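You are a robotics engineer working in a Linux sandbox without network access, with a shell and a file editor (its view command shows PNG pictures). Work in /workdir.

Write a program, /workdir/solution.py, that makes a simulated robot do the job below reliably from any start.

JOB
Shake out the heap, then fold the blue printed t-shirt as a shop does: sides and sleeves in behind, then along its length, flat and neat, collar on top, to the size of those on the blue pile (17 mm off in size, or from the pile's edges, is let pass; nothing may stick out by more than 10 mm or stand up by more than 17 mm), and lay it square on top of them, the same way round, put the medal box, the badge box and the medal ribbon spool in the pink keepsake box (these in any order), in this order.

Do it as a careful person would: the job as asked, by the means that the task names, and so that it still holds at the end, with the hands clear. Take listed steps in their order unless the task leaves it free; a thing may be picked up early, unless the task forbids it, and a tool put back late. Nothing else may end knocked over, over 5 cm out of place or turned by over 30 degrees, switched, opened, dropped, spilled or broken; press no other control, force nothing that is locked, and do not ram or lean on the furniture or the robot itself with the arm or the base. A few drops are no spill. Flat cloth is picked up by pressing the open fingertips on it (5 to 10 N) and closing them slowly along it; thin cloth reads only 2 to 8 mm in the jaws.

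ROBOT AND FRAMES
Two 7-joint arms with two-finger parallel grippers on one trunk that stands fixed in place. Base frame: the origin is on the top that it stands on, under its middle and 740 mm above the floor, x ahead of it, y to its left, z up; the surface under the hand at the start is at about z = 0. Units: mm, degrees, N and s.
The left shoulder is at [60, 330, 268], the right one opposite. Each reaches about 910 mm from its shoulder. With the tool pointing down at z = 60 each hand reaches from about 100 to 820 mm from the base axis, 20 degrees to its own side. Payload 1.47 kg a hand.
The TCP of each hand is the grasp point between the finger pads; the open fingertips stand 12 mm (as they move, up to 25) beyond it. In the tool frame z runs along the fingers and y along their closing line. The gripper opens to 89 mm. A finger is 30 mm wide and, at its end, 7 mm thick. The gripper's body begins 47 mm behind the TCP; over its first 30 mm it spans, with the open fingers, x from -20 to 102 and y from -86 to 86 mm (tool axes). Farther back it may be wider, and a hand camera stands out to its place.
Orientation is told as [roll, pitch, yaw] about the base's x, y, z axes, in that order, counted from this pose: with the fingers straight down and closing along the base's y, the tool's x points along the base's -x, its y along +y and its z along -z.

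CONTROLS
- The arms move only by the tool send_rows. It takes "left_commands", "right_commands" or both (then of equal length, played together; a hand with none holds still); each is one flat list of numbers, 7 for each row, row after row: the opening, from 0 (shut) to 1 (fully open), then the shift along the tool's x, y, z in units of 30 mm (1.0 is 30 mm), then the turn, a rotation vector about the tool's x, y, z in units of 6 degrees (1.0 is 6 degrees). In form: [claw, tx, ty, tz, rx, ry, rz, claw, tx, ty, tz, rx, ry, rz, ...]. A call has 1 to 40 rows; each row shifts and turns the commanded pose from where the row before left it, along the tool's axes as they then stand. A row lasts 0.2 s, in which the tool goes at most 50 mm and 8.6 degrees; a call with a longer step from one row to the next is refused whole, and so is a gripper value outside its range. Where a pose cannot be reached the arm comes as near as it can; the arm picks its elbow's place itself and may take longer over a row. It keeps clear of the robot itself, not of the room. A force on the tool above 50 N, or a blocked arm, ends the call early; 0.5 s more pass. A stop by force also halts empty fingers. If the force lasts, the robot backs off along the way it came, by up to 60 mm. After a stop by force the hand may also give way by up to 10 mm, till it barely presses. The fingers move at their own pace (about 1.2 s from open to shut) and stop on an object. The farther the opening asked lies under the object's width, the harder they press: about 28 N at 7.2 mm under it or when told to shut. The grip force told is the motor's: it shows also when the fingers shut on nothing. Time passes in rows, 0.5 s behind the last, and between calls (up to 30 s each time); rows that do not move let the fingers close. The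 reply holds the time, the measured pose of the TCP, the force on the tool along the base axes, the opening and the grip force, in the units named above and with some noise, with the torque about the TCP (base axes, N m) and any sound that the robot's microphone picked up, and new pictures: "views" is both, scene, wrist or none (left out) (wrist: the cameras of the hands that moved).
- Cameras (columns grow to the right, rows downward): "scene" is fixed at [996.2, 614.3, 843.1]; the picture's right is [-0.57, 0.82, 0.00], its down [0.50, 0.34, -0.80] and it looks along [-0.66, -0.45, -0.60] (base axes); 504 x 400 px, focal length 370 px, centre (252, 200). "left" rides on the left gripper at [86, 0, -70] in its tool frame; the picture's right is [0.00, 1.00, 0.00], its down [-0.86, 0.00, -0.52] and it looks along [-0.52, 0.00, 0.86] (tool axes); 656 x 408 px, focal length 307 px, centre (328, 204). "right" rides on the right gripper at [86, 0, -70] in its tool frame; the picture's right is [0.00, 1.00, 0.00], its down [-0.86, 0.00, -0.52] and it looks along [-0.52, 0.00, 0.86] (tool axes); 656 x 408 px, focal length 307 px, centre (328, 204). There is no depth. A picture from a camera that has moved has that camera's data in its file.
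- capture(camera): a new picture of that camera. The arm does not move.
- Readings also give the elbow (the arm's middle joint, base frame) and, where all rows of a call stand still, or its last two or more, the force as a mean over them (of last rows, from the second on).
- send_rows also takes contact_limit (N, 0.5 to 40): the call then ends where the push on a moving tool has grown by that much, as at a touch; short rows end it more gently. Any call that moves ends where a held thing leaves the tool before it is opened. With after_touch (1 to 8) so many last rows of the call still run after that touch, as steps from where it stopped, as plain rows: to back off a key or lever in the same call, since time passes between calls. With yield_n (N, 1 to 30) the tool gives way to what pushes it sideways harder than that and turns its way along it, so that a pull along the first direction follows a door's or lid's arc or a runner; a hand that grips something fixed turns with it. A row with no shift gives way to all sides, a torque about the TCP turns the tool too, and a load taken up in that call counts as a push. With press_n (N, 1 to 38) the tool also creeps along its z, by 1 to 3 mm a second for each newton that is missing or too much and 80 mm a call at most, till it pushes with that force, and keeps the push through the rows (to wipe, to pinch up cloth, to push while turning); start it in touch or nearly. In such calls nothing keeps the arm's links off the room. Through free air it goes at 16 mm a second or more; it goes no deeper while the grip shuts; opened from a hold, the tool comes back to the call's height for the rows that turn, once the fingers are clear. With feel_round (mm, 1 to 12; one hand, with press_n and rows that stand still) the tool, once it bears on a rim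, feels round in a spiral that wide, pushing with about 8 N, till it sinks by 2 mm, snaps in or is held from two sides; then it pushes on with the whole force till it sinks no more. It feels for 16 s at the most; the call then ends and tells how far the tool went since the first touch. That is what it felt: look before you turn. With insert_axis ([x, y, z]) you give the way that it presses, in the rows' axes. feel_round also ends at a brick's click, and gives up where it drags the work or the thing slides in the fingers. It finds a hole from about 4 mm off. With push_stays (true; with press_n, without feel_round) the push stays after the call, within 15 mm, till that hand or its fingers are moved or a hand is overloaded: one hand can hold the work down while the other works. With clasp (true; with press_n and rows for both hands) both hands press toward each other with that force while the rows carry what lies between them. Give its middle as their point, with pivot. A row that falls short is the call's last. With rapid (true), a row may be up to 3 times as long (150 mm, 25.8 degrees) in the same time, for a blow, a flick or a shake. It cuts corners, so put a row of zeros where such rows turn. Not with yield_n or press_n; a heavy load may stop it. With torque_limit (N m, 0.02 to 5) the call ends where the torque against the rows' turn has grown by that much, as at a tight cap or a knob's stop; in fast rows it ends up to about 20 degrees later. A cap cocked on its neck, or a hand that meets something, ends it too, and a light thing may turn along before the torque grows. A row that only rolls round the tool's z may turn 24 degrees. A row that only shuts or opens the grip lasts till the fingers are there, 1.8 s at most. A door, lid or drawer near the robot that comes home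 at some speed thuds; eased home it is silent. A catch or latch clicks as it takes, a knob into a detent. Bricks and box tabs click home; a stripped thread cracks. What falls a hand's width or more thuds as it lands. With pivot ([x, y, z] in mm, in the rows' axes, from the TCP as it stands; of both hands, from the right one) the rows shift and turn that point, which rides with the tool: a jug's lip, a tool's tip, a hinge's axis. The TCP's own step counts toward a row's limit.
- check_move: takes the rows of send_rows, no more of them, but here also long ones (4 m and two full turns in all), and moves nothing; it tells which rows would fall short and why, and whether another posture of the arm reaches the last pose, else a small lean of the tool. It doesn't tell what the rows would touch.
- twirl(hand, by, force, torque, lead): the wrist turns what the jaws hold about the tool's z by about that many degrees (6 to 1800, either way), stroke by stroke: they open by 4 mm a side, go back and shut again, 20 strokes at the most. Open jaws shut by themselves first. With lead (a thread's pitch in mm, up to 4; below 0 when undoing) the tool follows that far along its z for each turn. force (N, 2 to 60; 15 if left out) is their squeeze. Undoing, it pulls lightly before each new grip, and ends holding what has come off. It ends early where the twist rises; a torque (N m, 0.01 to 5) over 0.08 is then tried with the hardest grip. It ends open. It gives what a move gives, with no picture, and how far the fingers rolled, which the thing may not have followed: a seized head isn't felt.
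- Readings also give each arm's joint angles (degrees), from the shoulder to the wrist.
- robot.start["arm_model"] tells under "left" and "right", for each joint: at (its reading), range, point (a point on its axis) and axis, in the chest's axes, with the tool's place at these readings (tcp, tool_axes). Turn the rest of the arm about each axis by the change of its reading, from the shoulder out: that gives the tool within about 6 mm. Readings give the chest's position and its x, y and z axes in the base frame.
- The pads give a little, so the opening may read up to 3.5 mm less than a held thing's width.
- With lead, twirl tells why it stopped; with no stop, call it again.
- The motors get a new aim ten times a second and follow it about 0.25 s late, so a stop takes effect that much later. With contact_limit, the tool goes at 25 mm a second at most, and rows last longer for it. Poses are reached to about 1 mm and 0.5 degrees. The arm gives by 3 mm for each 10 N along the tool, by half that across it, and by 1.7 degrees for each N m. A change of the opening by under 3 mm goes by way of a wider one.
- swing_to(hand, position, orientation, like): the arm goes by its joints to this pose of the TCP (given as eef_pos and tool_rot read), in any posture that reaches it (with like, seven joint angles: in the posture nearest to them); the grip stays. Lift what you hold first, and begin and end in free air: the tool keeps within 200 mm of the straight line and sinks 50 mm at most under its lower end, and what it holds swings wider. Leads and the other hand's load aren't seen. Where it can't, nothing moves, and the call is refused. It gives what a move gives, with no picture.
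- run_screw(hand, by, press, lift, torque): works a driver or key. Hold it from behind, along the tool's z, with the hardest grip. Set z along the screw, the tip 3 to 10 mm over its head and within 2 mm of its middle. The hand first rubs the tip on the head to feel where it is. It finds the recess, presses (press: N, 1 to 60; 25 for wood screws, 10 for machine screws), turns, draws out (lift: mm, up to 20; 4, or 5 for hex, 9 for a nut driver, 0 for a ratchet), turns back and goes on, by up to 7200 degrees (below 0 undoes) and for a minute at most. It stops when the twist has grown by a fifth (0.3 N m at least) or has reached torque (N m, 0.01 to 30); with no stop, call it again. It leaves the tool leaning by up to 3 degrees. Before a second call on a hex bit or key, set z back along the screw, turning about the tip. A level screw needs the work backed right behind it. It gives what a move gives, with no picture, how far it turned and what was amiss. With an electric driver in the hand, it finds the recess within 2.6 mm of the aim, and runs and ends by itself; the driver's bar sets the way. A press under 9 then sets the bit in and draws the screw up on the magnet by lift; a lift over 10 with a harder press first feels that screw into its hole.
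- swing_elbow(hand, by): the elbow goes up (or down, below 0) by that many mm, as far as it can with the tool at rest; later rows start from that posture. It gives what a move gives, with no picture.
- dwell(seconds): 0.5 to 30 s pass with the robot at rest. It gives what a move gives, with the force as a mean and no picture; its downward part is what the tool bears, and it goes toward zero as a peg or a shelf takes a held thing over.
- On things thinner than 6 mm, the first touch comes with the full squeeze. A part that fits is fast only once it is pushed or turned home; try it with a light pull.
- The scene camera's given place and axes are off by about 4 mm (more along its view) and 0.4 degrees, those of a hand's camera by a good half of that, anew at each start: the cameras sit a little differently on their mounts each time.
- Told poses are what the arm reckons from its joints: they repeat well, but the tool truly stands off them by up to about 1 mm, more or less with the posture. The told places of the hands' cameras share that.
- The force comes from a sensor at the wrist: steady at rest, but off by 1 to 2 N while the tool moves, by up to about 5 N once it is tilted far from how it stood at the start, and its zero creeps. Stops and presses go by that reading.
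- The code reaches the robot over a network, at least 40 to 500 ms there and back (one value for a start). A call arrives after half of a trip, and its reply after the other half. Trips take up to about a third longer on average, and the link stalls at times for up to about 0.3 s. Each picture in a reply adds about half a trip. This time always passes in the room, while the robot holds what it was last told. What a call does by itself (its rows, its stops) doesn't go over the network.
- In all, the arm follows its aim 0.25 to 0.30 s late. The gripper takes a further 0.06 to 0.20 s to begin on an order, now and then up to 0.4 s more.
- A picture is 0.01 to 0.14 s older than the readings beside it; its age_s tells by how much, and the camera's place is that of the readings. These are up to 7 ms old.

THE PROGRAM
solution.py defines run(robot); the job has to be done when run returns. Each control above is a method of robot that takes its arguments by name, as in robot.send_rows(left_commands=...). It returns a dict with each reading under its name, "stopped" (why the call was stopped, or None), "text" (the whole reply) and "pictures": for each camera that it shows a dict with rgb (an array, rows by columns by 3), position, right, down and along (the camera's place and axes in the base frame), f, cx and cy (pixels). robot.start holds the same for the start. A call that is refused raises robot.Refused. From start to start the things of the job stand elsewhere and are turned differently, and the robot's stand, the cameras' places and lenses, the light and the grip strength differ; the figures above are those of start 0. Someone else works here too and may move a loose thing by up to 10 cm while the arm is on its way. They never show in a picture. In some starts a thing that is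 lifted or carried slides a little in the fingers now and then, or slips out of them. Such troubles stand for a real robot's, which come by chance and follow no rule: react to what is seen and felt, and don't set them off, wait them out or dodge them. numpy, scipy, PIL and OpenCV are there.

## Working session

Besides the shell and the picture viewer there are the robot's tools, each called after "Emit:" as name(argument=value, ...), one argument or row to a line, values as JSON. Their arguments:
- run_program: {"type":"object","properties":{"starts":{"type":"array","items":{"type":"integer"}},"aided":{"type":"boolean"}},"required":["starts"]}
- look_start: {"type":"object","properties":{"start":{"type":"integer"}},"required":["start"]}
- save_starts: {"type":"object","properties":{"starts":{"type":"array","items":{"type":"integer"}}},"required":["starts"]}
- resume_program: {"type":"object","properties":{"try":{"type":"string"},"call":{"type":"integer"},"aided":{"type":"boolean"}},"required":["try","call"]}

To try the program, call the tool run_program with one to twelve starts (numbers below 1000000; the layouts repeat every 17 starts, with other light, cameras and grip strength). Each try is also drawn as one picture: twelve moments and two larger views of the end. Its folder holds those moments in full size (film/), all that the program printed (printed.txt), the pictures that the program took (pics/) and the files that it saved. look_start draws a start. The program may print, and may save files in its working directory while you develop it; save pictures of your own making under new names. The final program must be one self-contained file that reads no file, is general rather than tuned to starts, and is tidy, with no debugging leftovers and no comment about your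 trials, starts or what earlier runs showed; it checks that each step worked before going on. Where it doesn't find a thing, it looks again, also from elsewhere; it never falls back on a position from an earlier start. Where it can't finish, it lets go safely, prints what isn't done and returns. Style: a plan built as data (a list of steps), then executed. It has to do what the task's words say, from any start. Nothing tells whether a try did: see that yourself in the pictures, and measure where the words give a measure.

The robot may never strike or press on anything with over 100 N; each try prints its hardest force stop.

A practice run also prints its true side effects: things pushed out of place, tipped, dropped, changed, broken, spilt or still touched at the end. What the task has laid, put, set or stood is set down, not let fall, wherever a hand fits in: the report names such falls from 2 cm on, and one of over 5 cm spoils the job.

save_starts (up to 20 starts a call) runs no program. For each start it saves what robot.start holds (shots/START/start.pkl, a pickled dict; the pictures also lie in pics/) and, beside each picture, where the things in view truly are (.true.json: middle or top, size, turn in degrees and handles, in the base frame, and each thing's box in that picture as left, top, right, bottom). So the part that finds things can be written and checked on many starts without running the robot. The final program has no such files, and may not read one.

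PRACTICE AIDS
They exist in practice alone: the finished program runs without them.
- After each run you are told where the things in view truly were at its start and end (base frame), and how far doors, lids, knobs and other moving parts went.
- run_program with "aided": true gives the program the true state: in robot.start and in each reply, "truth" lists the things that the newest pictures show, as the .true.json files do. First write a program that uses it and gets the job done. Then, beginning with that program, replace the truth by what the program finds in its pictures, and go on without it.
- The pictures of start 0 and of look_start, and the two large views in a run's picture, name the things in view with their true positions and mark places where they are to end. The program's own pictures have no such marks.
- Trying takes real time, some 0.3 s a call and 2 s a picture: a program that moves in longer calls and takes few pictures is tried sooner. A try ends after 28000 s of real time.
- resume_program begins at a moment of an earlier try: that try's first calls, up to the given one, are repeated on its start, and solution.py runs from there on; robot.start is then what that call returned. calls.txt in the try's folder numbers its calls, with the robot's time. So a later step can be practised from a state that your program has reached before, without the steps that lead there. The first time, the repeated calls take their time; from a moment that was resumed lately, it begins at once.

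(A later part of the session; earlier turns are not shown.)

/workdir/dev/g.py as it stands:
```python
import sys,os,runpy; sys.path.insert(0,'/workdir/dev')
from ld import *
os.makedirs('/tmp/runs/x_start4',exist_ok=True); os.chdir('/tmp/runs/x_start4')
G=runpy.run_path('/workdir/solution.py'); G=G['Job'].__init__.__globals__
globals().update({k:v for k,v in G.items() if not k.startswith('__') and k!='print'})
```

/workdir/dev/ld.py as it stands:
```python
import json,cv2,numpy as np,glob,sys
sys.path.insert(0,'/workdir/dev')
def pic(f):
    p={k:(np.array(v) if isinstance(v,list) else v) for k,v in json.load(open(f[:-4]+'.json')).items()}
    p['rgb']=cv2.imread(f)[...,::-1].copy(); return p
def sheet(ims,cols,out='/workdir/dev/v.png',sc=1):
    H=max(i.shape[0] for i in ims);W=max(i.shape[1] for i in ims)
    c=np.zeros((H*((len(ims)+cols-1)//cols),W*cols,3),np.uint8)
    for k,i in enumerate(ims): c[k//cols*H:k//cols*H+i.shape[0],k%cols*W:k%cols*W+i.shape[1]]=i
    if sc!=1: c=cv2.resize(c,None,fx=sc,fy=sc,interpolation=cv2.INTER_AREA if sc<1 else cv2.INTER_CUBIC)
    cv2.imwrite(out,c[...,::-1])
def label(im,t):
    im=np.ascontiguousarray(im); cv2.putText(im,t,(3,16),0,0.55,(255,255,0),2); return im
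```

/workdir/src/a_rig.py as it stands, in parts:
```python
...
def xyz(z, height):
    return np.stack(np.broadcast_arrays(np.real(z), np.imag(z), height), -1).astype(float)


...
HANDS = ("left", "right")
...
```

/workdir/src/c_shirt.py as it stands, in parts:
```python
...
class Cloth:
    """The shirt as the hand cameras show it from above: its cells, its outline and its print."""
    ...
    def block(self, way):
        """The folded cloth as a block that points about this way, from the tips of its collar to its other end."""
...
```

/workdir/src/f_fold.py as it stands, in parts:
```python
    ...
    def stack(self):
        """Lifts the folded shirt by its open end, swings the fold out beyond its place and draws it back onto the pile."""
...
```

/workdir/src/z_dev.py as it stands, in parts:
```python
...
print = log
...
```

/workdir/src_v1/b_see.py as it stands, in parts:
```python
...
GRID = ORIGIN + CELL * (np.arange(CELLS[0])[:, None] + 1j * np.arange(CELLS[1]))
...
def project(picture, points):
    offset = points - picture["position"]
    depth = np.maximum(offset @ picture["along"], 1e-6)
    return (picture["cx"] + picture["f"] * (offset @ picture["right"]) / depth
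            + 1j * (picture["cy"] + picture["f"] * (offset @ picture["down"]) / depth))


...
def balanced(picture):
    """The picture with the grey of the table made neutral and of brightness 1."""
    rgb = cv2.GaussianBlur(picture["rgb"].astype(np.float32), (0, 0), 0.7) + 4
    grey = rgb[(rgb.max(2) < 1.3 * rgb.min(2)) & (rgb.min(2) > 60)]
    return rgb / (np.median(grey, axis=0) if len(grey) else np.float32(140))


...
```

View /workdir/dev/v.png

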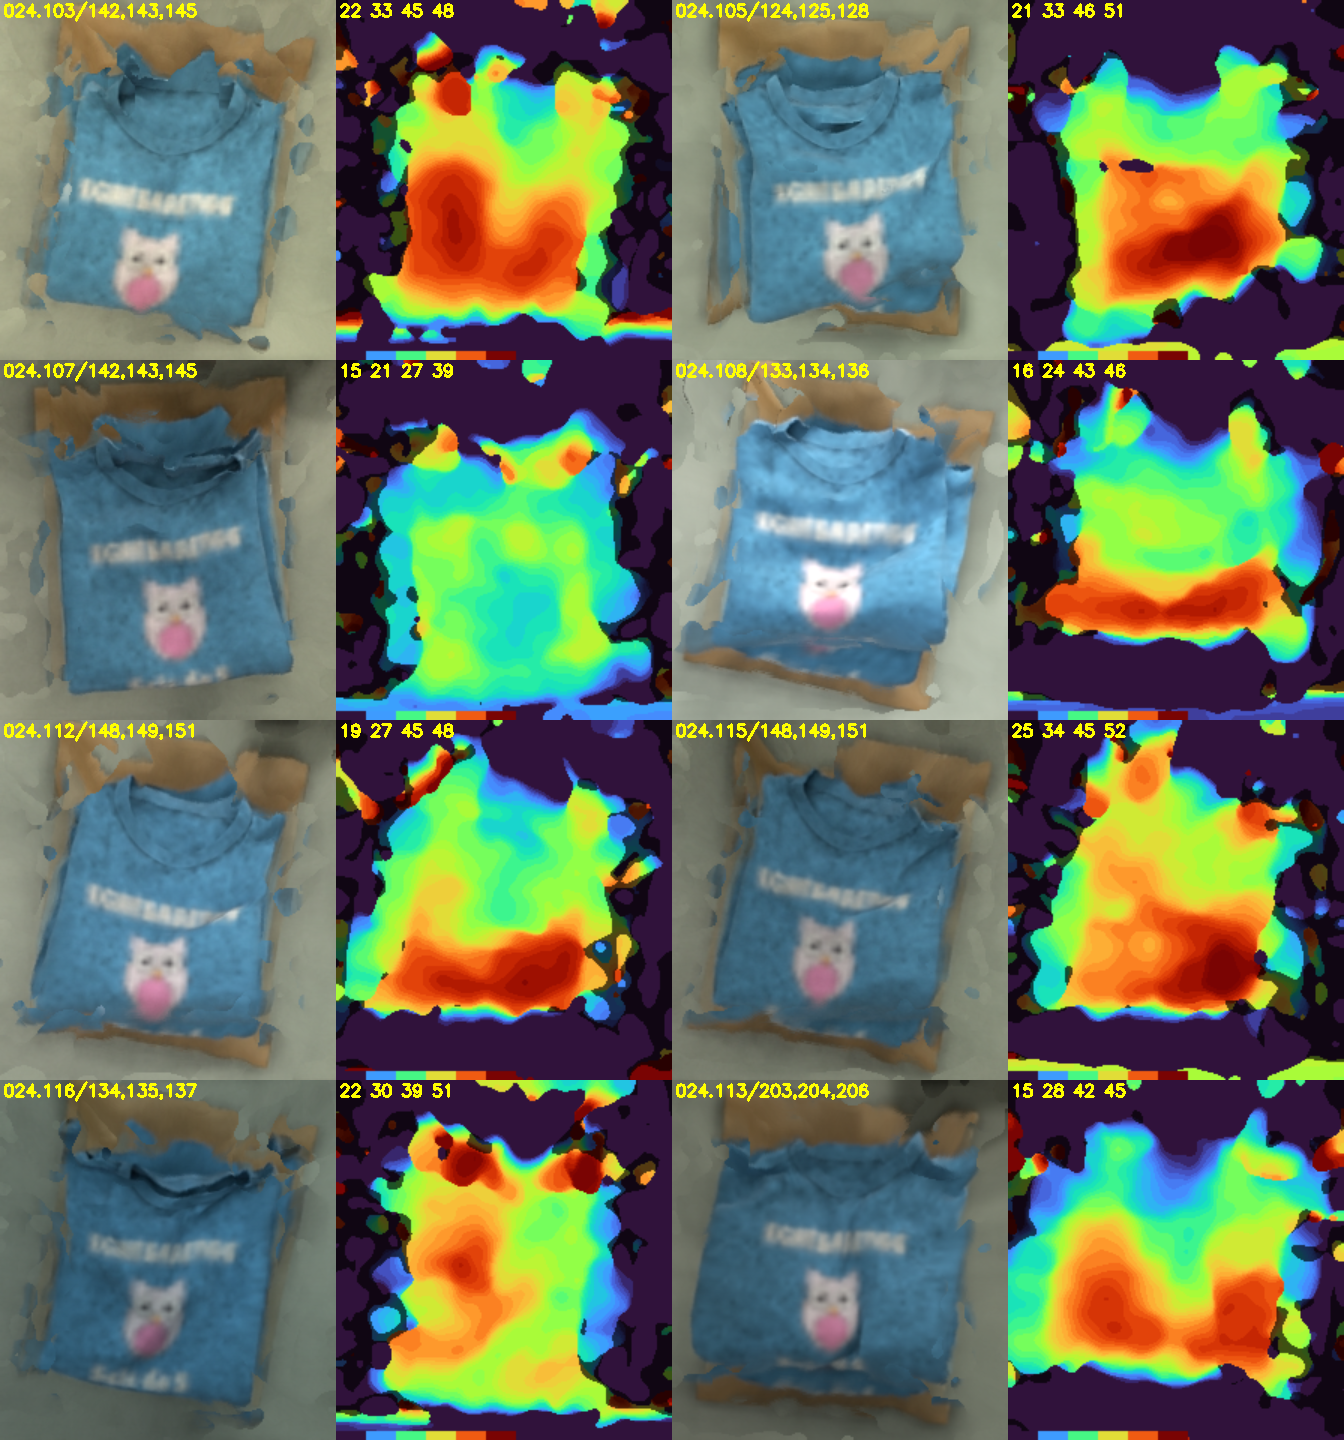

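```bash
cd /workdir/dev; python3 hm.py 4 024_start103/127,128,133:539,415,50 024_start105/108,114,116:510,455,50 024_start107/127,128,133:522,478,50 024_start108/118,124,125:524,404,50 | head; ls ../runs/024_start105/pics | tail -42 | grep png | tr '\n' ' '; cat ../runs/024_start105/calls.txt | sed -n 85,106p | cut -c1-140; cat ../runs/024_start103/pics/143_left.json | head -30; ls ../runs/024_start103/pics/143*
```

```text
024_start103/127,128,133 pct 10/50/90/max 4 4 22 55
024_start105/108,114,116 pct 10/50/90/max 6 15 34 55
024_start107/127,128,133 pct 10/50/90/max 6 16 42 55
024_start108/118,124,125 pct 10/50/90/max 36 42 42 49
108_left.png 108_right.png 114_left.png 116_left.png 116_right.png 124_left.png 125_left.png 128_left.png 134_left.png 135_left.png 137_left.png 138_right.png 139_right.png 146_right.png 147_right.png 150_right.png 156_right.png 157_right.png 159_right.png 165_right.png 167_right.png 85 216.4 s send_rows
86 218.8 s send_rows
87 221.8 s send_rows
88 225.7 s send_rows
89 228.7 s send_rows
90 235.4 s send_rows
91 238.7 s send_rows
92 241.1 s send_rows
93 243.6 s send_rows
94 245.8 s send_rows
95 247.3 s send_rows
96 248.1 s send_rows
97 249.9 s send_rows
98 252.2 s send_rows
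99 261.6 s send_rows
100 268.0 s send_rows
101 268.8 s send_rows
102 270.4 s send_rows
103 271.9 s send_rows
104 272.7 s send_rows
105 273.7 s send_rows
106 275.0 s send_rows
{"position": [559.0, 344.7, 411.1], "right": [-0.0003, -1.0, -0.0004], "down": [-0.9924, 0.0002, 0.1236], "along": [-0.1236, 0.0004, -0.9924], "f": 306.8, "cx": 328.0, "cy": 204.0, "age_s": 0.054}../runs/024_start103/pics/143_left.json
../runs/024_start103/pics/143_left.png
```

View /workdir/runs/024_start105/film.png

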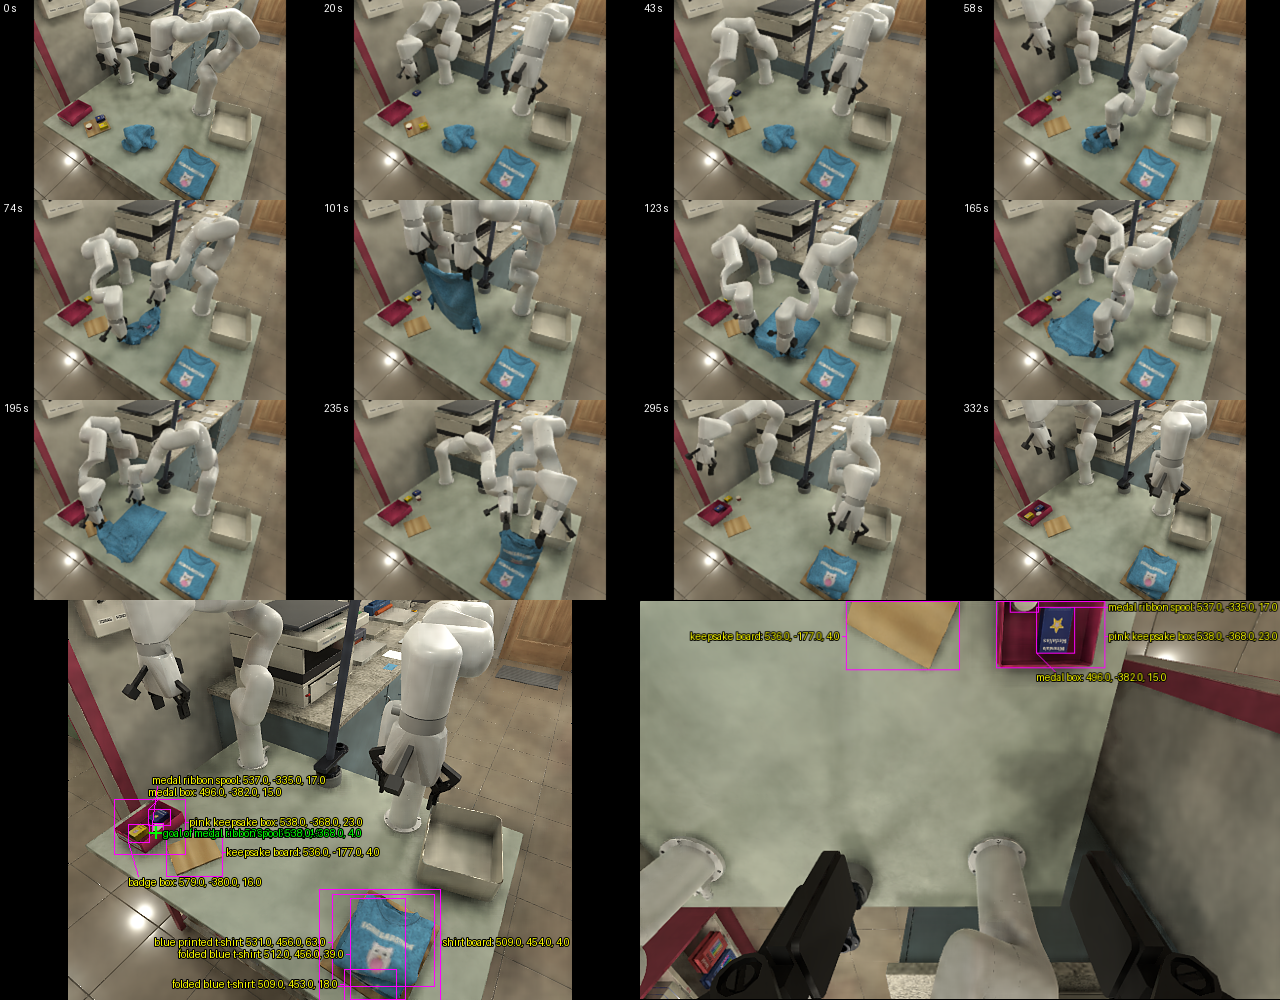

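```bash
cd /workdir/dev; python3 hm.py 4 024_start103/153,154,156:539,415,50 024_start105/134,135,137:510,455,50 024_start107/151,152,154:522,478,50 024_start108/143,144,146:524,404,50 024_start112/157,158,160:496,401,50 024_start115/157,158,160:515,444,50 024_start116/143,144,146:527,484,50 024_start113/212,213,215:478,399,50
```

```text
024_start103/153,154,156 pct 10/50/90/max 15 25 33 37
024_start105/134,135,137 pct 10/50/90/max 13 22 30 37
024_start107/151,152,154 pct 10/50/90/max 12 16 21 22
024_start108/143,144,146 pct 10/50/90/max 13 21 28 37
024_start112/157,158,160 pct 10/50/90/max 18 25 34 40
024_start115/157,158,160 pct 10/50/90/max 21 27 31 39
024_start116/143,144,146 pct 10/50/90/max 19 25 30 36
024_start113/212,213,215 pct 10/50/90/max 10 22 30 36
```

View /workdir/dev/v.png

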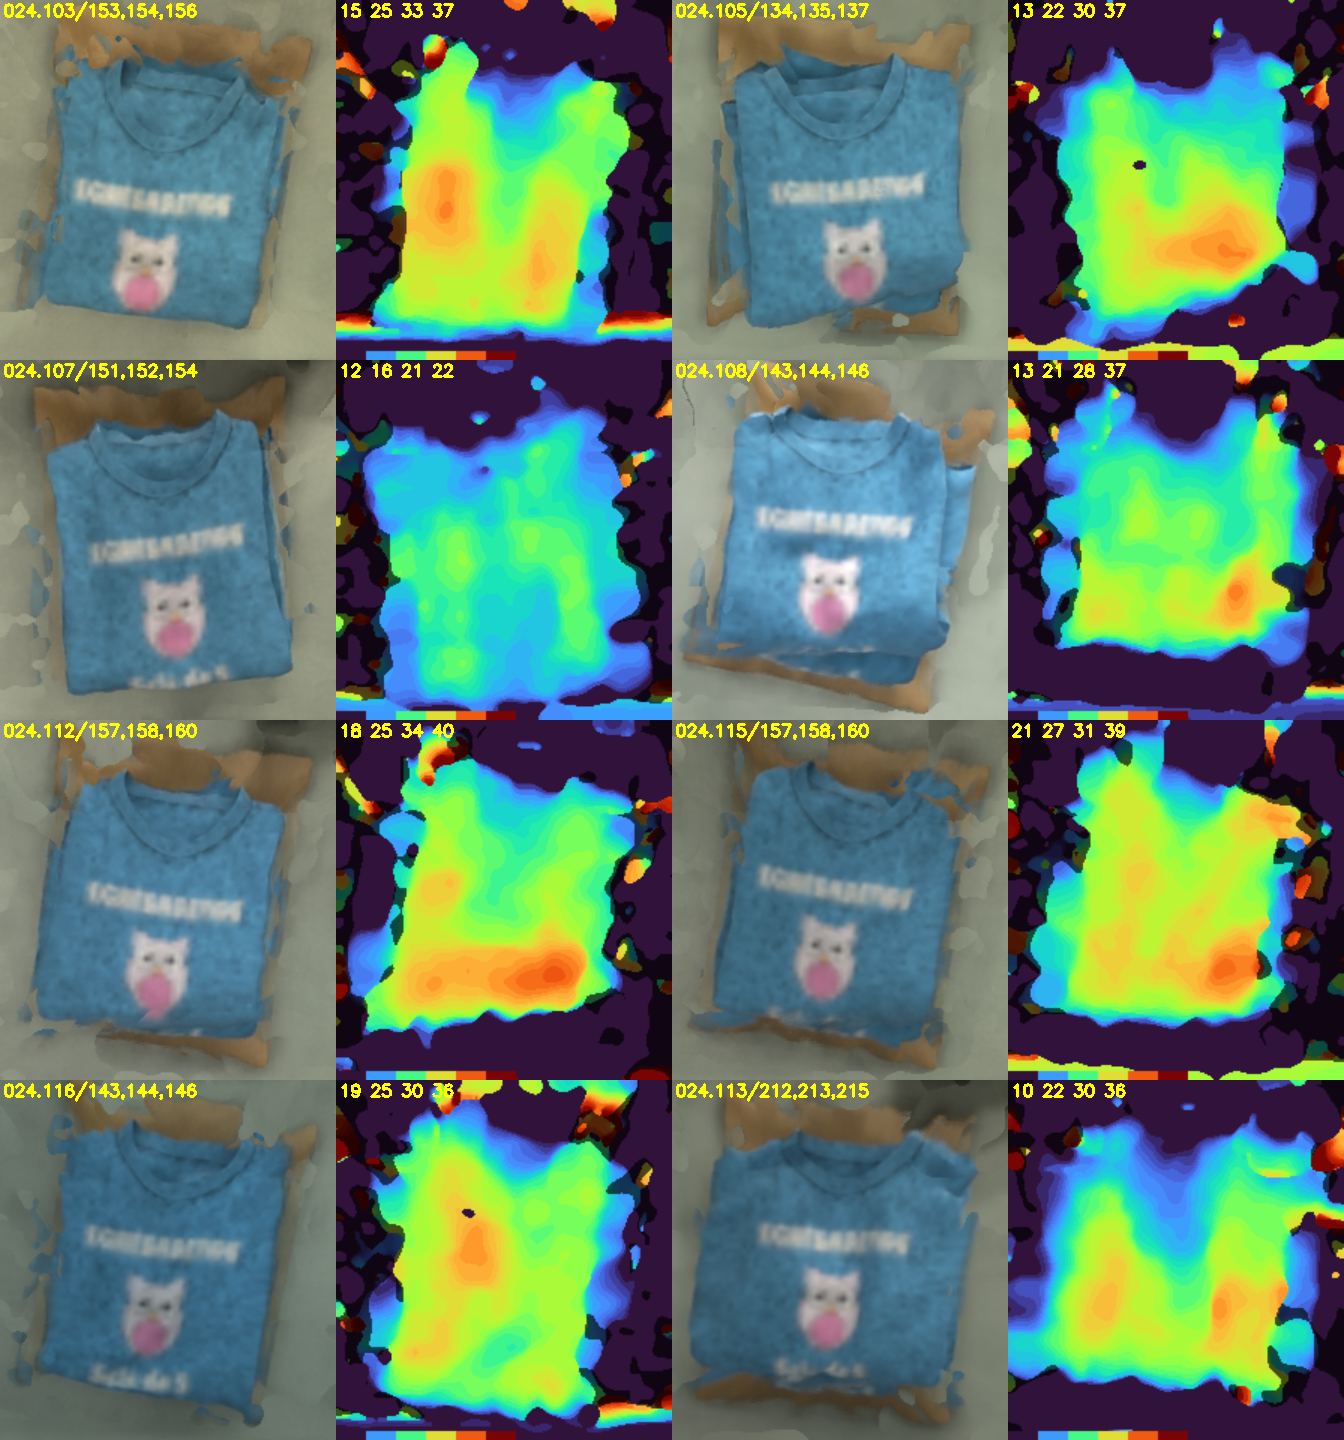

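```bash
cd /workdir; for s in 103 105 107 108 112 115 116; do echo "=== $s"; grep -A5 -E "^PINCH take_corners" runs/024_start$s/log.txt | grep -v "^LOOK\|^LIE" | sed -E 's/ j\[[^]]*\]//g; s/ own \[[^]]*\]//g' | cut -c1-150 | head -12; done
```

```text
=== 103
PINCH take_corners l [476,182] z3 spin 96 lean 5 r [490,51] z4 spin -84 lean 9
  #103 pinch:907 t275 w2713 |l [478,182,23] F[-1,1,6] g71.2 |r [492,49,24] F[-1,-1,6] g70.4 
  #104 pinch:909 t278 w2750 |l [443,178,47] F[0,-1,0] g8.4 |r [458,44,48] F[0,1,0] g8.4 
  #105 stack:1351 t284 w2831 |l [512,485,258] F[-1,-2,1] g8.4 |r [490,344,251] F[0,1,0] g8.4 
  #106 stack:1355 t286 w2873 |l [504,486,92] F[0,-1,2] g8.4 |r [487,347,92] F[1,1,2] g8.4 
  #107 stack:1356 t290 w2904 |l [425,497,172] F[0,0,0] g30.0 |r [408,356,170] F[0,0,1] g29.6 
=== 105
PINCH take_corners l [601,136] z3 spin 91 lean 6 r [604,4] z4 spin -89 lean 10
  #88 pinch:907 t226 w1794 |l [603,140,27] F[-1,0,4] g53.5 |r [607,2,29] F[-1,0,5] g51.4 
  #89 pinch:909 t229 w1875 |l [576,139,49] F[0,-1,0] g6.3 |r [580,-1,49] F[0,0,0] g4.9 
  #90 stack:1351 t235 w2019 |l [469,525,272] F[0,0,0] g5.9 |r [461,378,256] F[0,0,-1] g4.5 
  #91 stack:1355 t239 w2078 |l [453,526,96] F[0,-1,0] g5.2 |r [447,382,89] F[0,1,0] g4.5 
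  #92 stack:1356 t241 w2108 |l [373,527,176] F[0,0,0] g30.1 |r [366,383,168] F[0,0,0] g30.1 
=== 107
PINCH take_corners l [491,164] z3 spin 85 lean 5 r [480,32] z4 spin -95 lean 9
  #104 pinch:907 t281 w2610 |l [494,164,26] F[-1,0,7] g60.1 |r [482,28,27] F[0,-2,6] g59.7 
  #105 pinch:909 t284 w2652 |l [464,166,48] F[0,0,0] g8.9 |r [452,31,49] F[0,0,0] g7.9 
  #106 stack:1351 t290 w2744 |l [452,540,265] F[0,-1,0] g8.9 |r [456,393,251] F[0,0,0] g7.6 
  #107 stack:1355 t293 w2779 |l [467,540,93] F[1,0,2] g8.9 |r [468,398,87] F[0,0,0] g7.3 
  #108 stack:1356 t296 w2803 |l [386,536,172] F[0,0,0] g30.4 |r [388,393,166] F[0,-1,0] g30.0 
=== 108
PINCH take_corners l [590,101] z3 spin 89 lean 7 r [595,-31] z4 spin -91 lean 10
  #95 pinch:907 t264 w2040 |l [592,104,29] F[-1,0,6] g45.6 |r [598,-33,29] F[0,-1,6] g52.8 
  #96 pinch:909 t266 w2082 |l [569,105,48] F[0,-1,0] g7.2 |r [571,-33,48] F[1,0,0] g7.5 
  #97 stack:1351 t273 w2182 |l [491,480,270] F[0,0,0] g6.9 |r [469,338,264] F[0,0,0] g7.2 
  #98 stack:1355 t275 w2235 |l [475,484,95] F[1,-1,2] g7.2 |r [456,344,92] F[2,0,2] g7.5 
  #99 stack:1356 t278 w2277 |l [396,498,174] F[0,0,0] g30.0 |r [376,358,171] F[1,0,0] g29.7 
=== 112
PINCH take_corners l [601,81] z3 spin 91 lean 5 r [604,-51] z4 spin -89 lean 9
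  #107 pinch:907 t285 w2505 |l [604,83,27] F[-1,-1,6] g58.0 |r [606,-54,28] F[0,-1,3] g62.0 
  #108 pinch:909 t287 w2564 |l [574,82,48] F[-1,-2,0] g7.6 |r [575,-54,49] F[0,1,0] g8.4 
  #109 stack:1351 t294 w2675 |l [463,471,266] F[-2,1,1] g7.2 |r [447,332,263] F[1,1,0] g7.6 
  #110 stack:1355 t297 w2717 |l [449,472,92] F[0,0,2] g7.2 |r [436,337,92] F[2,0,2] g8.0 
  #111 stack:1356 t300 w2739 |l [369,480,172] F[-1,1,0] g30.0 |r [356,343,171] F[0,0,0] g29.6 
=== 115
PINCH take_corners l [599,125] z3 spin 90 lean 6 r [603,-7] z4 spin -90 lean 9
  #104 pinch:907 t274 w2520 |l [603,126,28] F[-1,0,4] g49.7 |r [608,-10,27] F[-1,-1,6] g58.1 
  #105 pinch:909 t277 w2604 |l [578,127,50] F[0,-1,0] g7.7 |r [578,-10,50] F[0,0,0] g4.1 
  #106 take_corners:1316 t279 w2637 |l [657,126,120] F[0,0,0] g30.0 |r [657,-10,119] F[0,0,0] g29.5 
  #107 look:740 t282 w2643 |l [399,231,474] F[0,0,0] g88.3 |r [400,-70,473] F[0,0,0] g88.8 
--
PINCH take_corners l [594,127] z2 spin 89 lean 7 r [597,-5] z3 spin -91 lean 10
  #108 pinch:907 t285 w2656 |l [598,128,29] F[-1,0,4] g45.1 |r [601,-8,28] F[0,-1,6] g54.0 
  #109 pinch:909 t288 w2718 |l [575,128,48] F[0,-1,0] g7.9 |r [573,-8,48] F[-1,0,0] g8.4 
  #110 stack:1351 t294 w2814 |l [482,516,269] F[-1,-1,0] g7.7 |r [460,373,261] F[0,2,0] g7.9 
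  #111 stack:1355 t297 w2849 |l [468,519,93] F[0,-1,2] g7.7 |r [446,379,91] F[1,0,2] g7.9 
  #112 stack:1356 t299 w2875 |l [387,531,172] F[-1,0,0] g29.5 |r [366,390,170] F[0,0,0] g29.5 
=== 116
PINCH take_corners l [588,146] z3 spin 92 lean 5 r [587,14] z4 spin -88 lean 9
  #96 pinch:907 t265 w2255 |l [589,149,24] F[0,0,2] g67.2 |r [590,10,28] F[-1,-1,5] g56.8 
  #97 pinch:909 t267 w2311 |l [556,149,49] F[0,-1,-1] g8.8 |r [561,10,48] F[0,0,0] g8.8 
  #98 stack:1351 t274 w2502 |l [495,558,268] F[1,-1,-1] g8.3 |r [472,408,252] F[0,1,-1] g8.0 
  #99 stack:1355 t277 w2585 |l [485,561,96] F[1,-1,1] g8.8 |r [464,413,89] F[1,0,3] g8.0 
  #100 stack:1356 t280 w2632 |l [406,573,175] F[1,0,0] g30.1 |r [384,426,166] F[0,0,-1] g30.4 
```

```bash
cd /workdir/dev; python3 zoom.py 4 270 690 -100 230 10 1.0 024_start103/133 024_start105/116 024_start107/133 024_start108/125 024_start112/139 024_start115/140 024_start116/125 2>&1 | tail -3; cat zoom.py | head -30
```

```text
"""zoom.py COLS x0 x1 y0 y1 height scale run/prefix[:cams] ...  -> overhead mosaics at 1 mm/px*scale"""
from g import *
import sys,glob
cols=int(sys.argv[1]); x0,x1,y0,y1,h,sc=map(float,sys.argv[2:8]); ims=[]
for a in sys.argv[8:]:
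    a,_,cams=a.partition(':'); d,n=a.split('/')
    fs=[f for f in sorted(glob.glob(f'/workdir/runs/{d}/pics/{n}_*.png')) if f.split('_')[-1][0] in (cams or 'lr')]
    W=np.arange(x0,x1,1/sc)[:,None]+1j*np.arange(y0,y1,1/sc); out=0;m_=0
    for f in fs:
        q=pic(f); px=project(q,xyz(W,h))-(.5+.5j)
        m=cv2.remap(unshaded(q) if 'scene' not in f else 1+0*unshaded(q),px.real.astype(np.float32),px.imag.astype(np.float32),1)>.99
        w=m/(1+np.abs(W-complex(*q['position'][:2]))/50)**6
        out=out+cv2.remap(q['rgb'],px.real.astype(np.float32),px.imag.astype(np.float32),2)*w[...,None]; m_=m_+w
    im=np.ascontiguousarray(np.clip(1.25*out/np.maximum(m_,1e-20)[...,None],0,255).astype(np.uint8))
    for y in range(int(np.ceil(y0/50)*50),int(y1),50): cv2.line(im,(int((y-y0)*sc),len(im)-8),(int((y-y0)*sc),len(im)),(255,255,0),1)
    for x in range(int(np.ceil(x0/50)*50),int(x1),50): cv2.line(im,(0,int((x-x0)*sc)),(8,int((x-x0)*sc)),(255,255,0),1)
    ims.append(label(im,a.replace('_start','.')))
sheet(ims,cols)
```

```bash
cd /workdir/dev; python3 zoom.py 4 280 680 -110 230 10 1.0 024_start103/133 024_start105/116 024_start107/133 024_start108/125 024_start112/139 024_start115/140 024_start116/125
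```

```text
(no output)
```

View /workdir/dev/v.png

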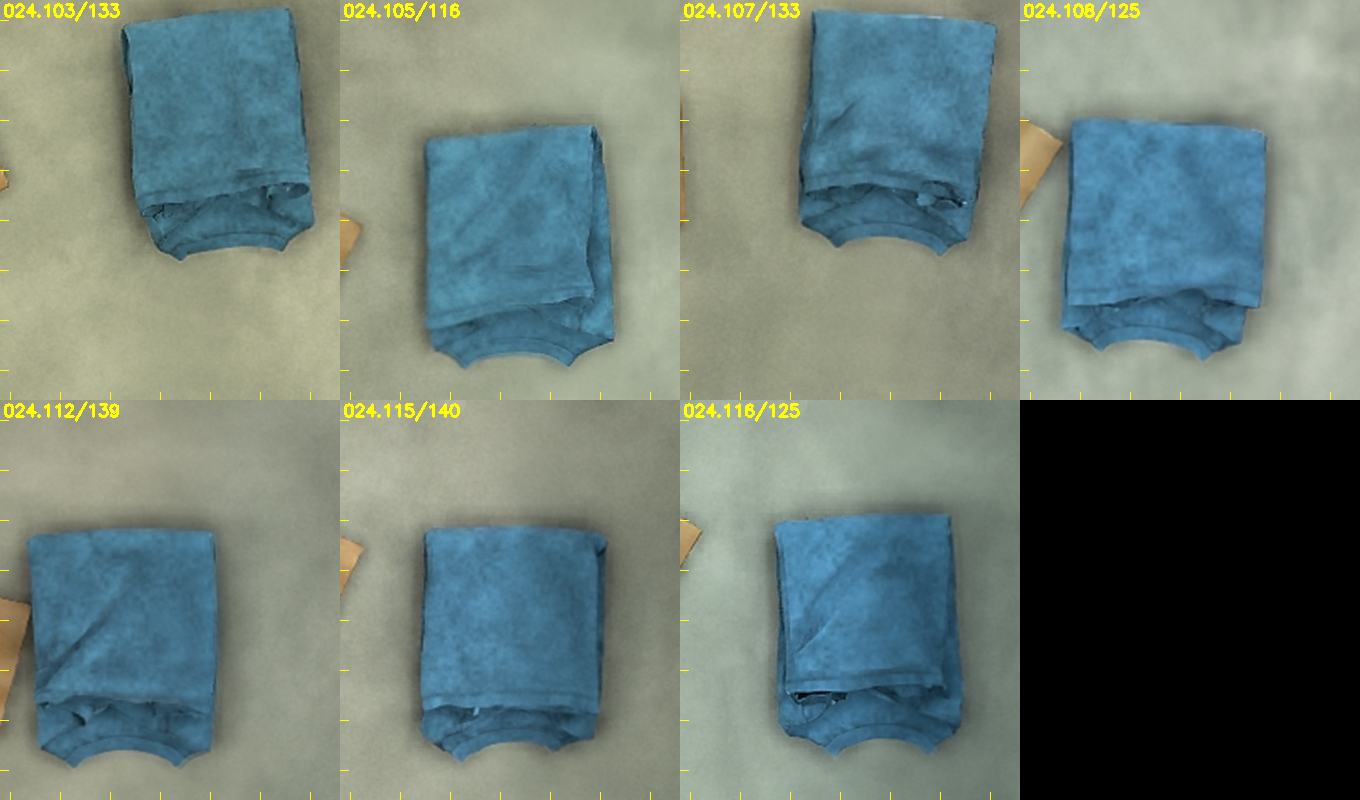

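```bash
cd /workdir; nproc; for s in 103 105 107 108 112 115 116; do echo $s $(ls runs/024_start$s/film | tail -5); done; python3 - <<'E'
import json,glob
d=json.load(open(sorted(glob.glob('/workdir/shots/4/pics/*scene.true.json'))[0]))
for t in (d if isinstance(d,list) else d.get('things',d)):
    if 'shirt' in t['name']: print(t)
E
cat dev/raw.py
```

```text
2
103 07_176s.png 08_208s.png 09_264s.png 10_321s.png 11_385s.png
105 07_165s.png 08_195s.png 09_235s.png 10_295s.png 11_332s.png
107 07_183s.png 08_222s.png 09_263s.png 10_333s.png 11_386s.png
108 07_166s.png 08_214s.png 09_253s.png 10_322s.png 11_376s.png
112 07_181s.png 08_225s.png 09_282s.png 10_338s.png 11_400s.png
115 07_175s.png 08_226s.png 09_279s.png 10_337s.png 11_398s.png
116 07_180s.png 08_213s.png 09_253s.png 10_316s.png 11_369s.png
{'name': 'blue printed t-shirt', 'centre': [475.0, 102.0, 33.0], 'corners': [[578.0, 56.0, 2.0], [486.0, 206.0, 7.0], [362.0, 127.0, 4.0], [447.0, 20.0, 11.0]], 'top_z': 113.0, 'own_corners': [[555.0, 110.0, 2.0], [482.0, 93.0, 1.0], [429.0, 202.0, 1.0], [531.0, 32.0, 1.0]], 'lies_open': 0.2, 'neck': [383.0, 126.0, 2.0], 'box': [241, 235, 315, 306]}
{'name': 'folded blue t-shirt', 'centre': [537.0, 420.0, 39.0], 'size': [189.0, 229.0, 21.0], 'yaw': 97.0, 'tilt': 0, 'foot_top_z': [29.0, 50.0], 'box': [361, 256, 460, 332]}
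{'name': 'folded blue t-shirt', 'centre': [535.0, 417.0, 18.0], 'size': [189.0, 229.0, 21.0], 'yaw': 95.0, 'tilt': 0, 'foot_top_z': [8.0, 29.0], 'box': [359, 266, 455, 336]}
{'name': 'shirt board', 'centre': [534.0, 418.0, 4.0], 'size': [210.0, 260.0, 8.0], 'yaw': 96.0, 'tilt': 0, 'foot_top_z': [0.0, 8.0], 'box': [348, 256, 468, 348]}
"""raw.py COLS SCALE run/name[:x0,y0,x1,y1] ..."""
from ld import *
ims=[]
for a in sys.argv[3:]:
    a,_,c=a.partition(':'); d,n=a.split('/'); im=cv2.imread(f'/workdir/runs/{d}/pics/{n}.png')[...,::-1]
    if c: x0,y0,x1,y1=map(int,c.split(',')); im=im[y0:y1,x0:x1]
    s=float(sys.argv[2])*(2.2 if 'scene' in n and c else 1); ims.append(label(cv2.resize(im,None,fx=s,fy=s,interpolation=cv2.INTER_CUBIC),a.replace('_start','.')))
sheet(ims,int(sys.argv[1]))
```

```bash
cd /workdir/dev; python3 - <<'E'
from ld import *
im=cv2.imread('/workdir/runs/024_start105/film/09_235s.png')[...,::-1]; print(im.shape)
a=cv2.resize(im[220:400,330:504],None,fx=4,fy=4,interpolation=cv2.INTER_CUBIC)
im=cv2.imread('/workdir/runs/024_start105/film/10_295s.png')[...,::-1]
b=cv2.resize(im[220:400,330:504],None,fx=4,fy=4,interpolation=cv2.INTER_CUBIC)
sheet([a,b],2)
E
ls ../runs/023_start4/pics ../runs/021_start4/pics | grep png | tr '\n' ' '; grep -E "pinch|PINCH|stack" ../runs/021_start4/log.txt | sed -E 's/ j\[[^]]*\]//g' | tail -8 | cut -c1-140
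```

```text
(400, 640, 3)
118_left.png 118_right.png 119_left.png 119_right.png 120_left.png 120_right.png 121_left.png 121_right.png 129_left.png 129_right.png 131_left.png 131_right.png 138_left.png 138_right.png 144_left.png 146_left.png 146_right.png 150_left.png 150_right.png 160_left.png 161_left.png 163_left.png 170_left.png 171_left.png 173_left.png 179_left.png 184_left.png 190_left.png 195_left.png 166_scene.png 167_left.png 167_right.png 167_scene.png 168_left.png 168_right.png 168_scene.png 169_left.png 169_right.png 169_scene.png 170_left.png 170_right.png 170_scene.png 173_left.png 175_left.png 176_left.png   #19 pinch:899 t290 w174 |l [596,151,40] F[0,0,0] g2.8 |r [595,18,40] F[0,0,0] g4.4 
  #22 stack:1315 t300 w226 |l [496,419,423] F[0,0,0] g88.8 
PINCH take_corners l [478,167] z3 spin 92 lean 5 r [483,35] z4 spin -88 lean 9
  #29 pinch:897 t326 w354 |l [481,168,26] F[-1,0,5] g63.6 |r [486,33,26] F[-1,0,3] g62.0 
  #30 pinch:899 t328 w385 |l [450,166,47] F[0,0,0] g8.8 |r [454,31,49] F[0,0,0] g8.4 
  #31 stack:1331 t336 w453 |l [640,492,280] F[0,-2,0] g8.8 |r [642,341,264] F[0,2,-1] g8.4 
  #32 stack:1337 t340 w510 |l [468,469,89] F[0,0,2] g8.8 |r [486,333,91] F[1,0,2] g8.0 
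  #33 stack:1338 t344 w546 |l [384,458,170] F[0,0,0] g30.0 |r [399,321,168] F[0,0,0] g30.0 
```

View /workdir/dev/v.png

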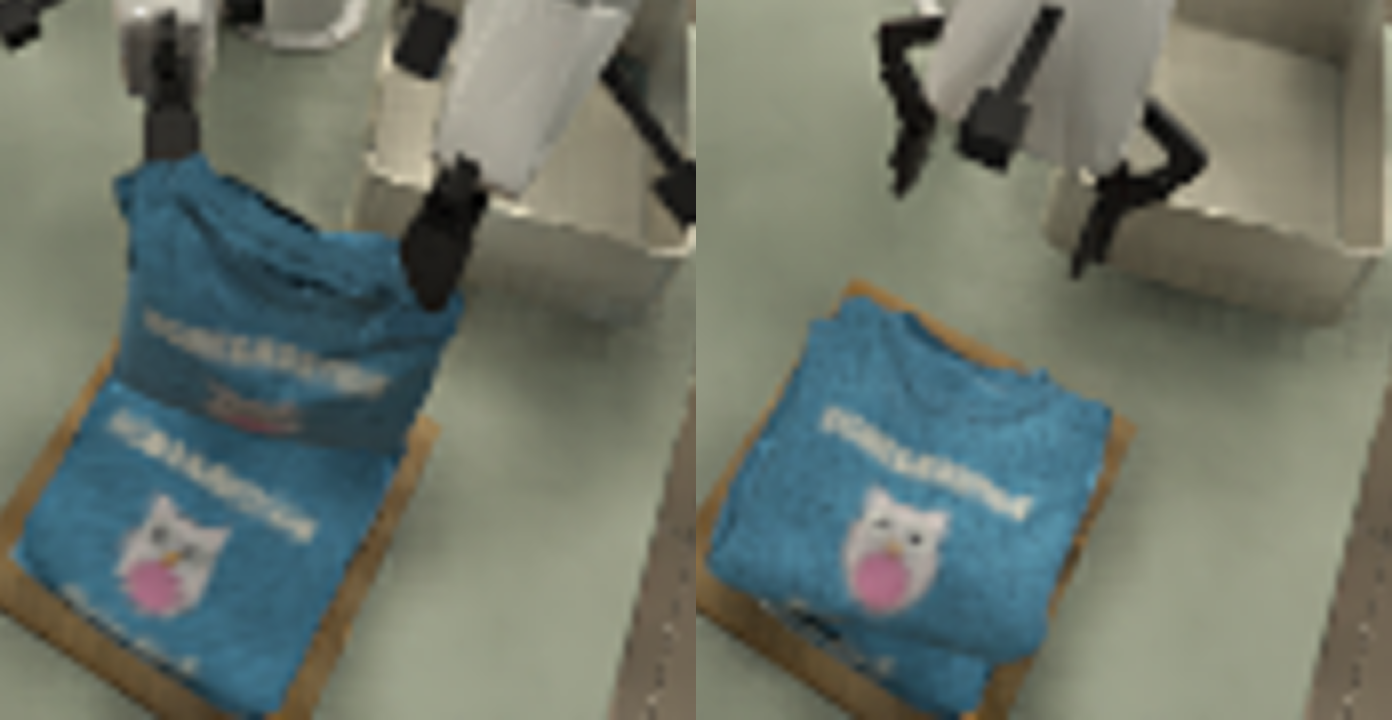

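```bash
cd /workdir/dev; python3 raw.py 3 1.3 023_start4/167_left:160,90,500,408 023_start4/167_right:160,90,500,408 023_start4/169_left:160,90,500,408 ; cat e9.py | head -40; ls e*.py; cat ../runs/023_start4/solution.py | tail -40 | cut -c1-200 | head -50
```

```text
@guarded
def run(robot):
    job = Job(robot); job.survey(); job.flipped = False
    job.lie = job.look().lies(job.trusted)[0]
    job.fold_side("left"); job.fold_side("right"); job.fold_length(); job.stack(); stereo(job)
    job.pat_flat(); stereo(job); job.look_at_pile(); job.take_off_pile(); job.let_go_safely()
e1.py
e10.py
e2.py
e3.py
e4.py
e5.py
e6.py
e7.py
e8.py
e9.py
def _pinch(job, spots, *a, **k):
    import sys
    who = sys._getframe(2).f_code.co_name
    log("PINCH", who, *(f"{h[0]} {I(p.at)} z{p.z:.0f} spin {p.spin:.0f} lean {abs(p.lean):.0f}" + (f" own {I(SHOT[2].own(p.at))}" if SHOT[2] else "") for h, p in spots.items())); draw(who[:9], spots.i


hook(Cloth, "follow", lambda c, r, *a: _lies(c, [r])); hook(Job, "cloth", _cloth); hook(Cloth, "lies", _lies); hook(Job, "pinch", before=_pinch)

hook(Cloth, "block", lambda c, b, *a: log("BLOCK", I(b.at), round(heading(b.way)), round(b.length), round(b.width), "beyond", round(b.distance(c.line).max()), "widths", I([np.ptp(((c.line - b.at) / b.
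hook(Job, "slide", before=lambda job, *a: log("SLIDE", I(job.packet.at), *[I(v) for v in a]))


def truth():
    t = TRUTH.get("blue printed t-shirt")
    log("TRUTH", *([I(t["corners"]), "top", t["top_z"], "neck", I(t["neck"])] if t else []))


def stereo(job):
    job.arms.move(*job.arms.route({"right": job.aside("right")}), pace=BRISK)
    for d in (-20 + 70j, -20 - 70j):
        job.arms.move(*job.arms.route({"left": Pose(job.pile.at + d, 290.0, 0.0, 24 + 0j, STROKE)}), {"rows": 2}, pace=BRISK, views="wrist")
    log("STEREO", SPY.n, I(job.pile.at), round(heading(job.pile.way))); truth()

@guarded
def run(robot):
    job = Job(robot); arms = job.arms
    for h, s in (("left", 90), ("right", -90)): arms.now[h] = arms.measured(h, s, 0.0)
    job.packet = Block(405 + 99j, turn(-178), 233, 181, 0, 25)
    for n, at, w in ((0, 496+473j, 8), (1, 535+414j, -8), (5, 522+477j, 3), (6, 524+399j, -12), (8, 485+494j, 8), (9, 504+452j, -26), (11, 477+399j, -5), (14, 526+483j, -10), (16, 516+420j, 27)):
        job.pile = Block(at, turn(w), 229, 189, 15, 43); c, s, d = job.stack_legs(arms.shifted(HANDS))
        tr = arms.tracks([{**leg, "pace": Pace(140, 40), "rows": 1} for leg in c + s + d + job.collar_release(d[-1], -job.pile.way)], None)
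        log(n, len(tr["left"]), robot.check_move(**arms.commands(tr))["text"][:700])
    job.pile = Block(538 + 419j, turn(8), 229, 189, 15, 43); job.packet = Block(405 + 99j, turn(-178), 233, 181, 0, 25)
    carry, swing, down = job.stack_legs(arms.shifted(HANDS))
    for l in carry + swing + down: log(*[f"{h[0]} {I(p.at)} z{p.z:.0f} s{p.spin:.0f} l{I(p.lean)}" for h, p in l.items() if h in HANDS])
    arms.move(*carry, pace=Pace(30, 8), views="scene")
    arms.move(*[{**leg, "pace": SHAKE} for leg in swing], *down, pace=SLOW, views="both")
    legs = job.collar_release(down[-1], -job.pile.way)
    for leg in legs[:3]: arms.move(leg, views="both")
    arms.move(*legs[3:]); job.look_at_pile(); stereo(job)
```

View /workdir/dev/v.png

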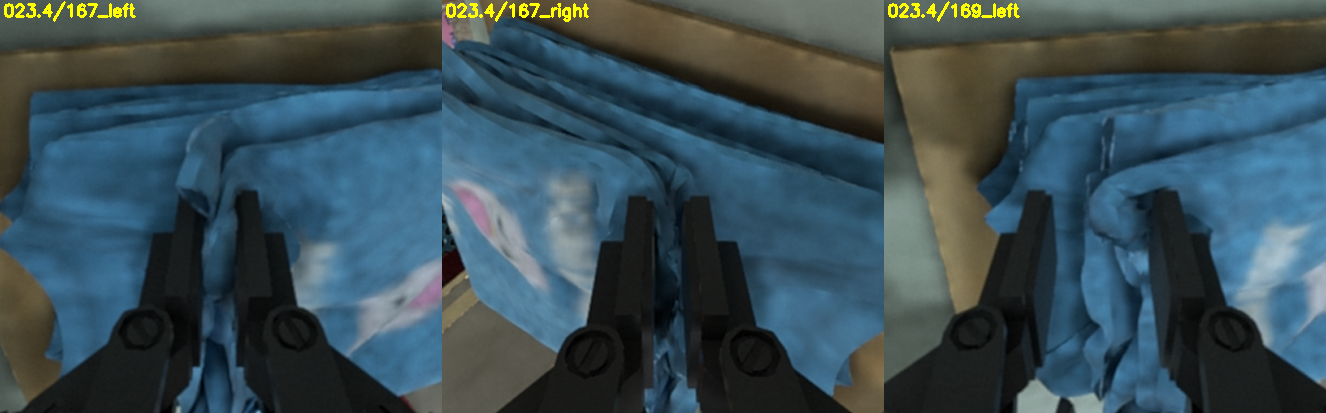

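```bash
cd /workdir/dev; cat g.py; cat > t10.py <<'E'
from g import *
import glob
cases=[('024_start103/133',-1),('024_start105/116',-1),('024_start107/133',-1),('024_start108/125',-1),('024_start112/139',-1),('024_start115/140',-1),('024_start116/125',-1),('024_start113/195',-1)]
ims=[]
for a,w in cases:
    d,n=a.split('/'); ps=[pic(f'/workdir/runs/{d}/pics/{n}_{h}.png') for h in HANDS]
    c=Cloth(ps,(GRID.imag<260),10.0); b=c.block(w); tip=b.at-b.way*b.length/2
    W=tip+b.way*(np.arange(-10,120,.5)[:,None]+1j*np.arange(-110,110,.5))
    out=0
    for q in ps:
        px=project(q,xyz(W,10.))-(.5+.5j); out=out+cv2.remap(balanced(q),px.real.astype(np.float32),px.imag.astype(np.float32),2)/2
    im=np.ascontiguousarray(np.clip(out*230,0,255).astype(np.uint8))
    for v in range(0,120,20): cv2.line(im,(0,2*v+20),(10,2*v+20),(255,255,0),1); cv2.line(im,(215,2*v+20),(225,2*v+20),(255,255,0),1)
    for u in (-66,66):
        prof=out[:,2*(u+110-14):2*(u+110+14),2].mean(1); pts=np.int32(np.stack([2*(u+110)+ (prof-prof[200:].mean())*250,np.arange(len(prof))],1)); cv2.polylines(im,[pts],False,(255,0,0),1)
    ims.append(label(im,a+f' L{b.length:.0f}'))
sheet(ims,3)
E
python3 t10.py
```

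```text
import sys,os,runpy; sys.path.insert(0,'/workdir/dev')
from ld import *
os.makedirs('/tmp/runs/x_start4',exist_ok=True); os.chdir('/tmp/runs/x_start4')
G=runpy.run_path('/workdir/solution.py'); G=G['Job'].__init__.__globals__
globals().update({k:v for k,v in G.items() if not k.startswith('__') and k!='print'})
```

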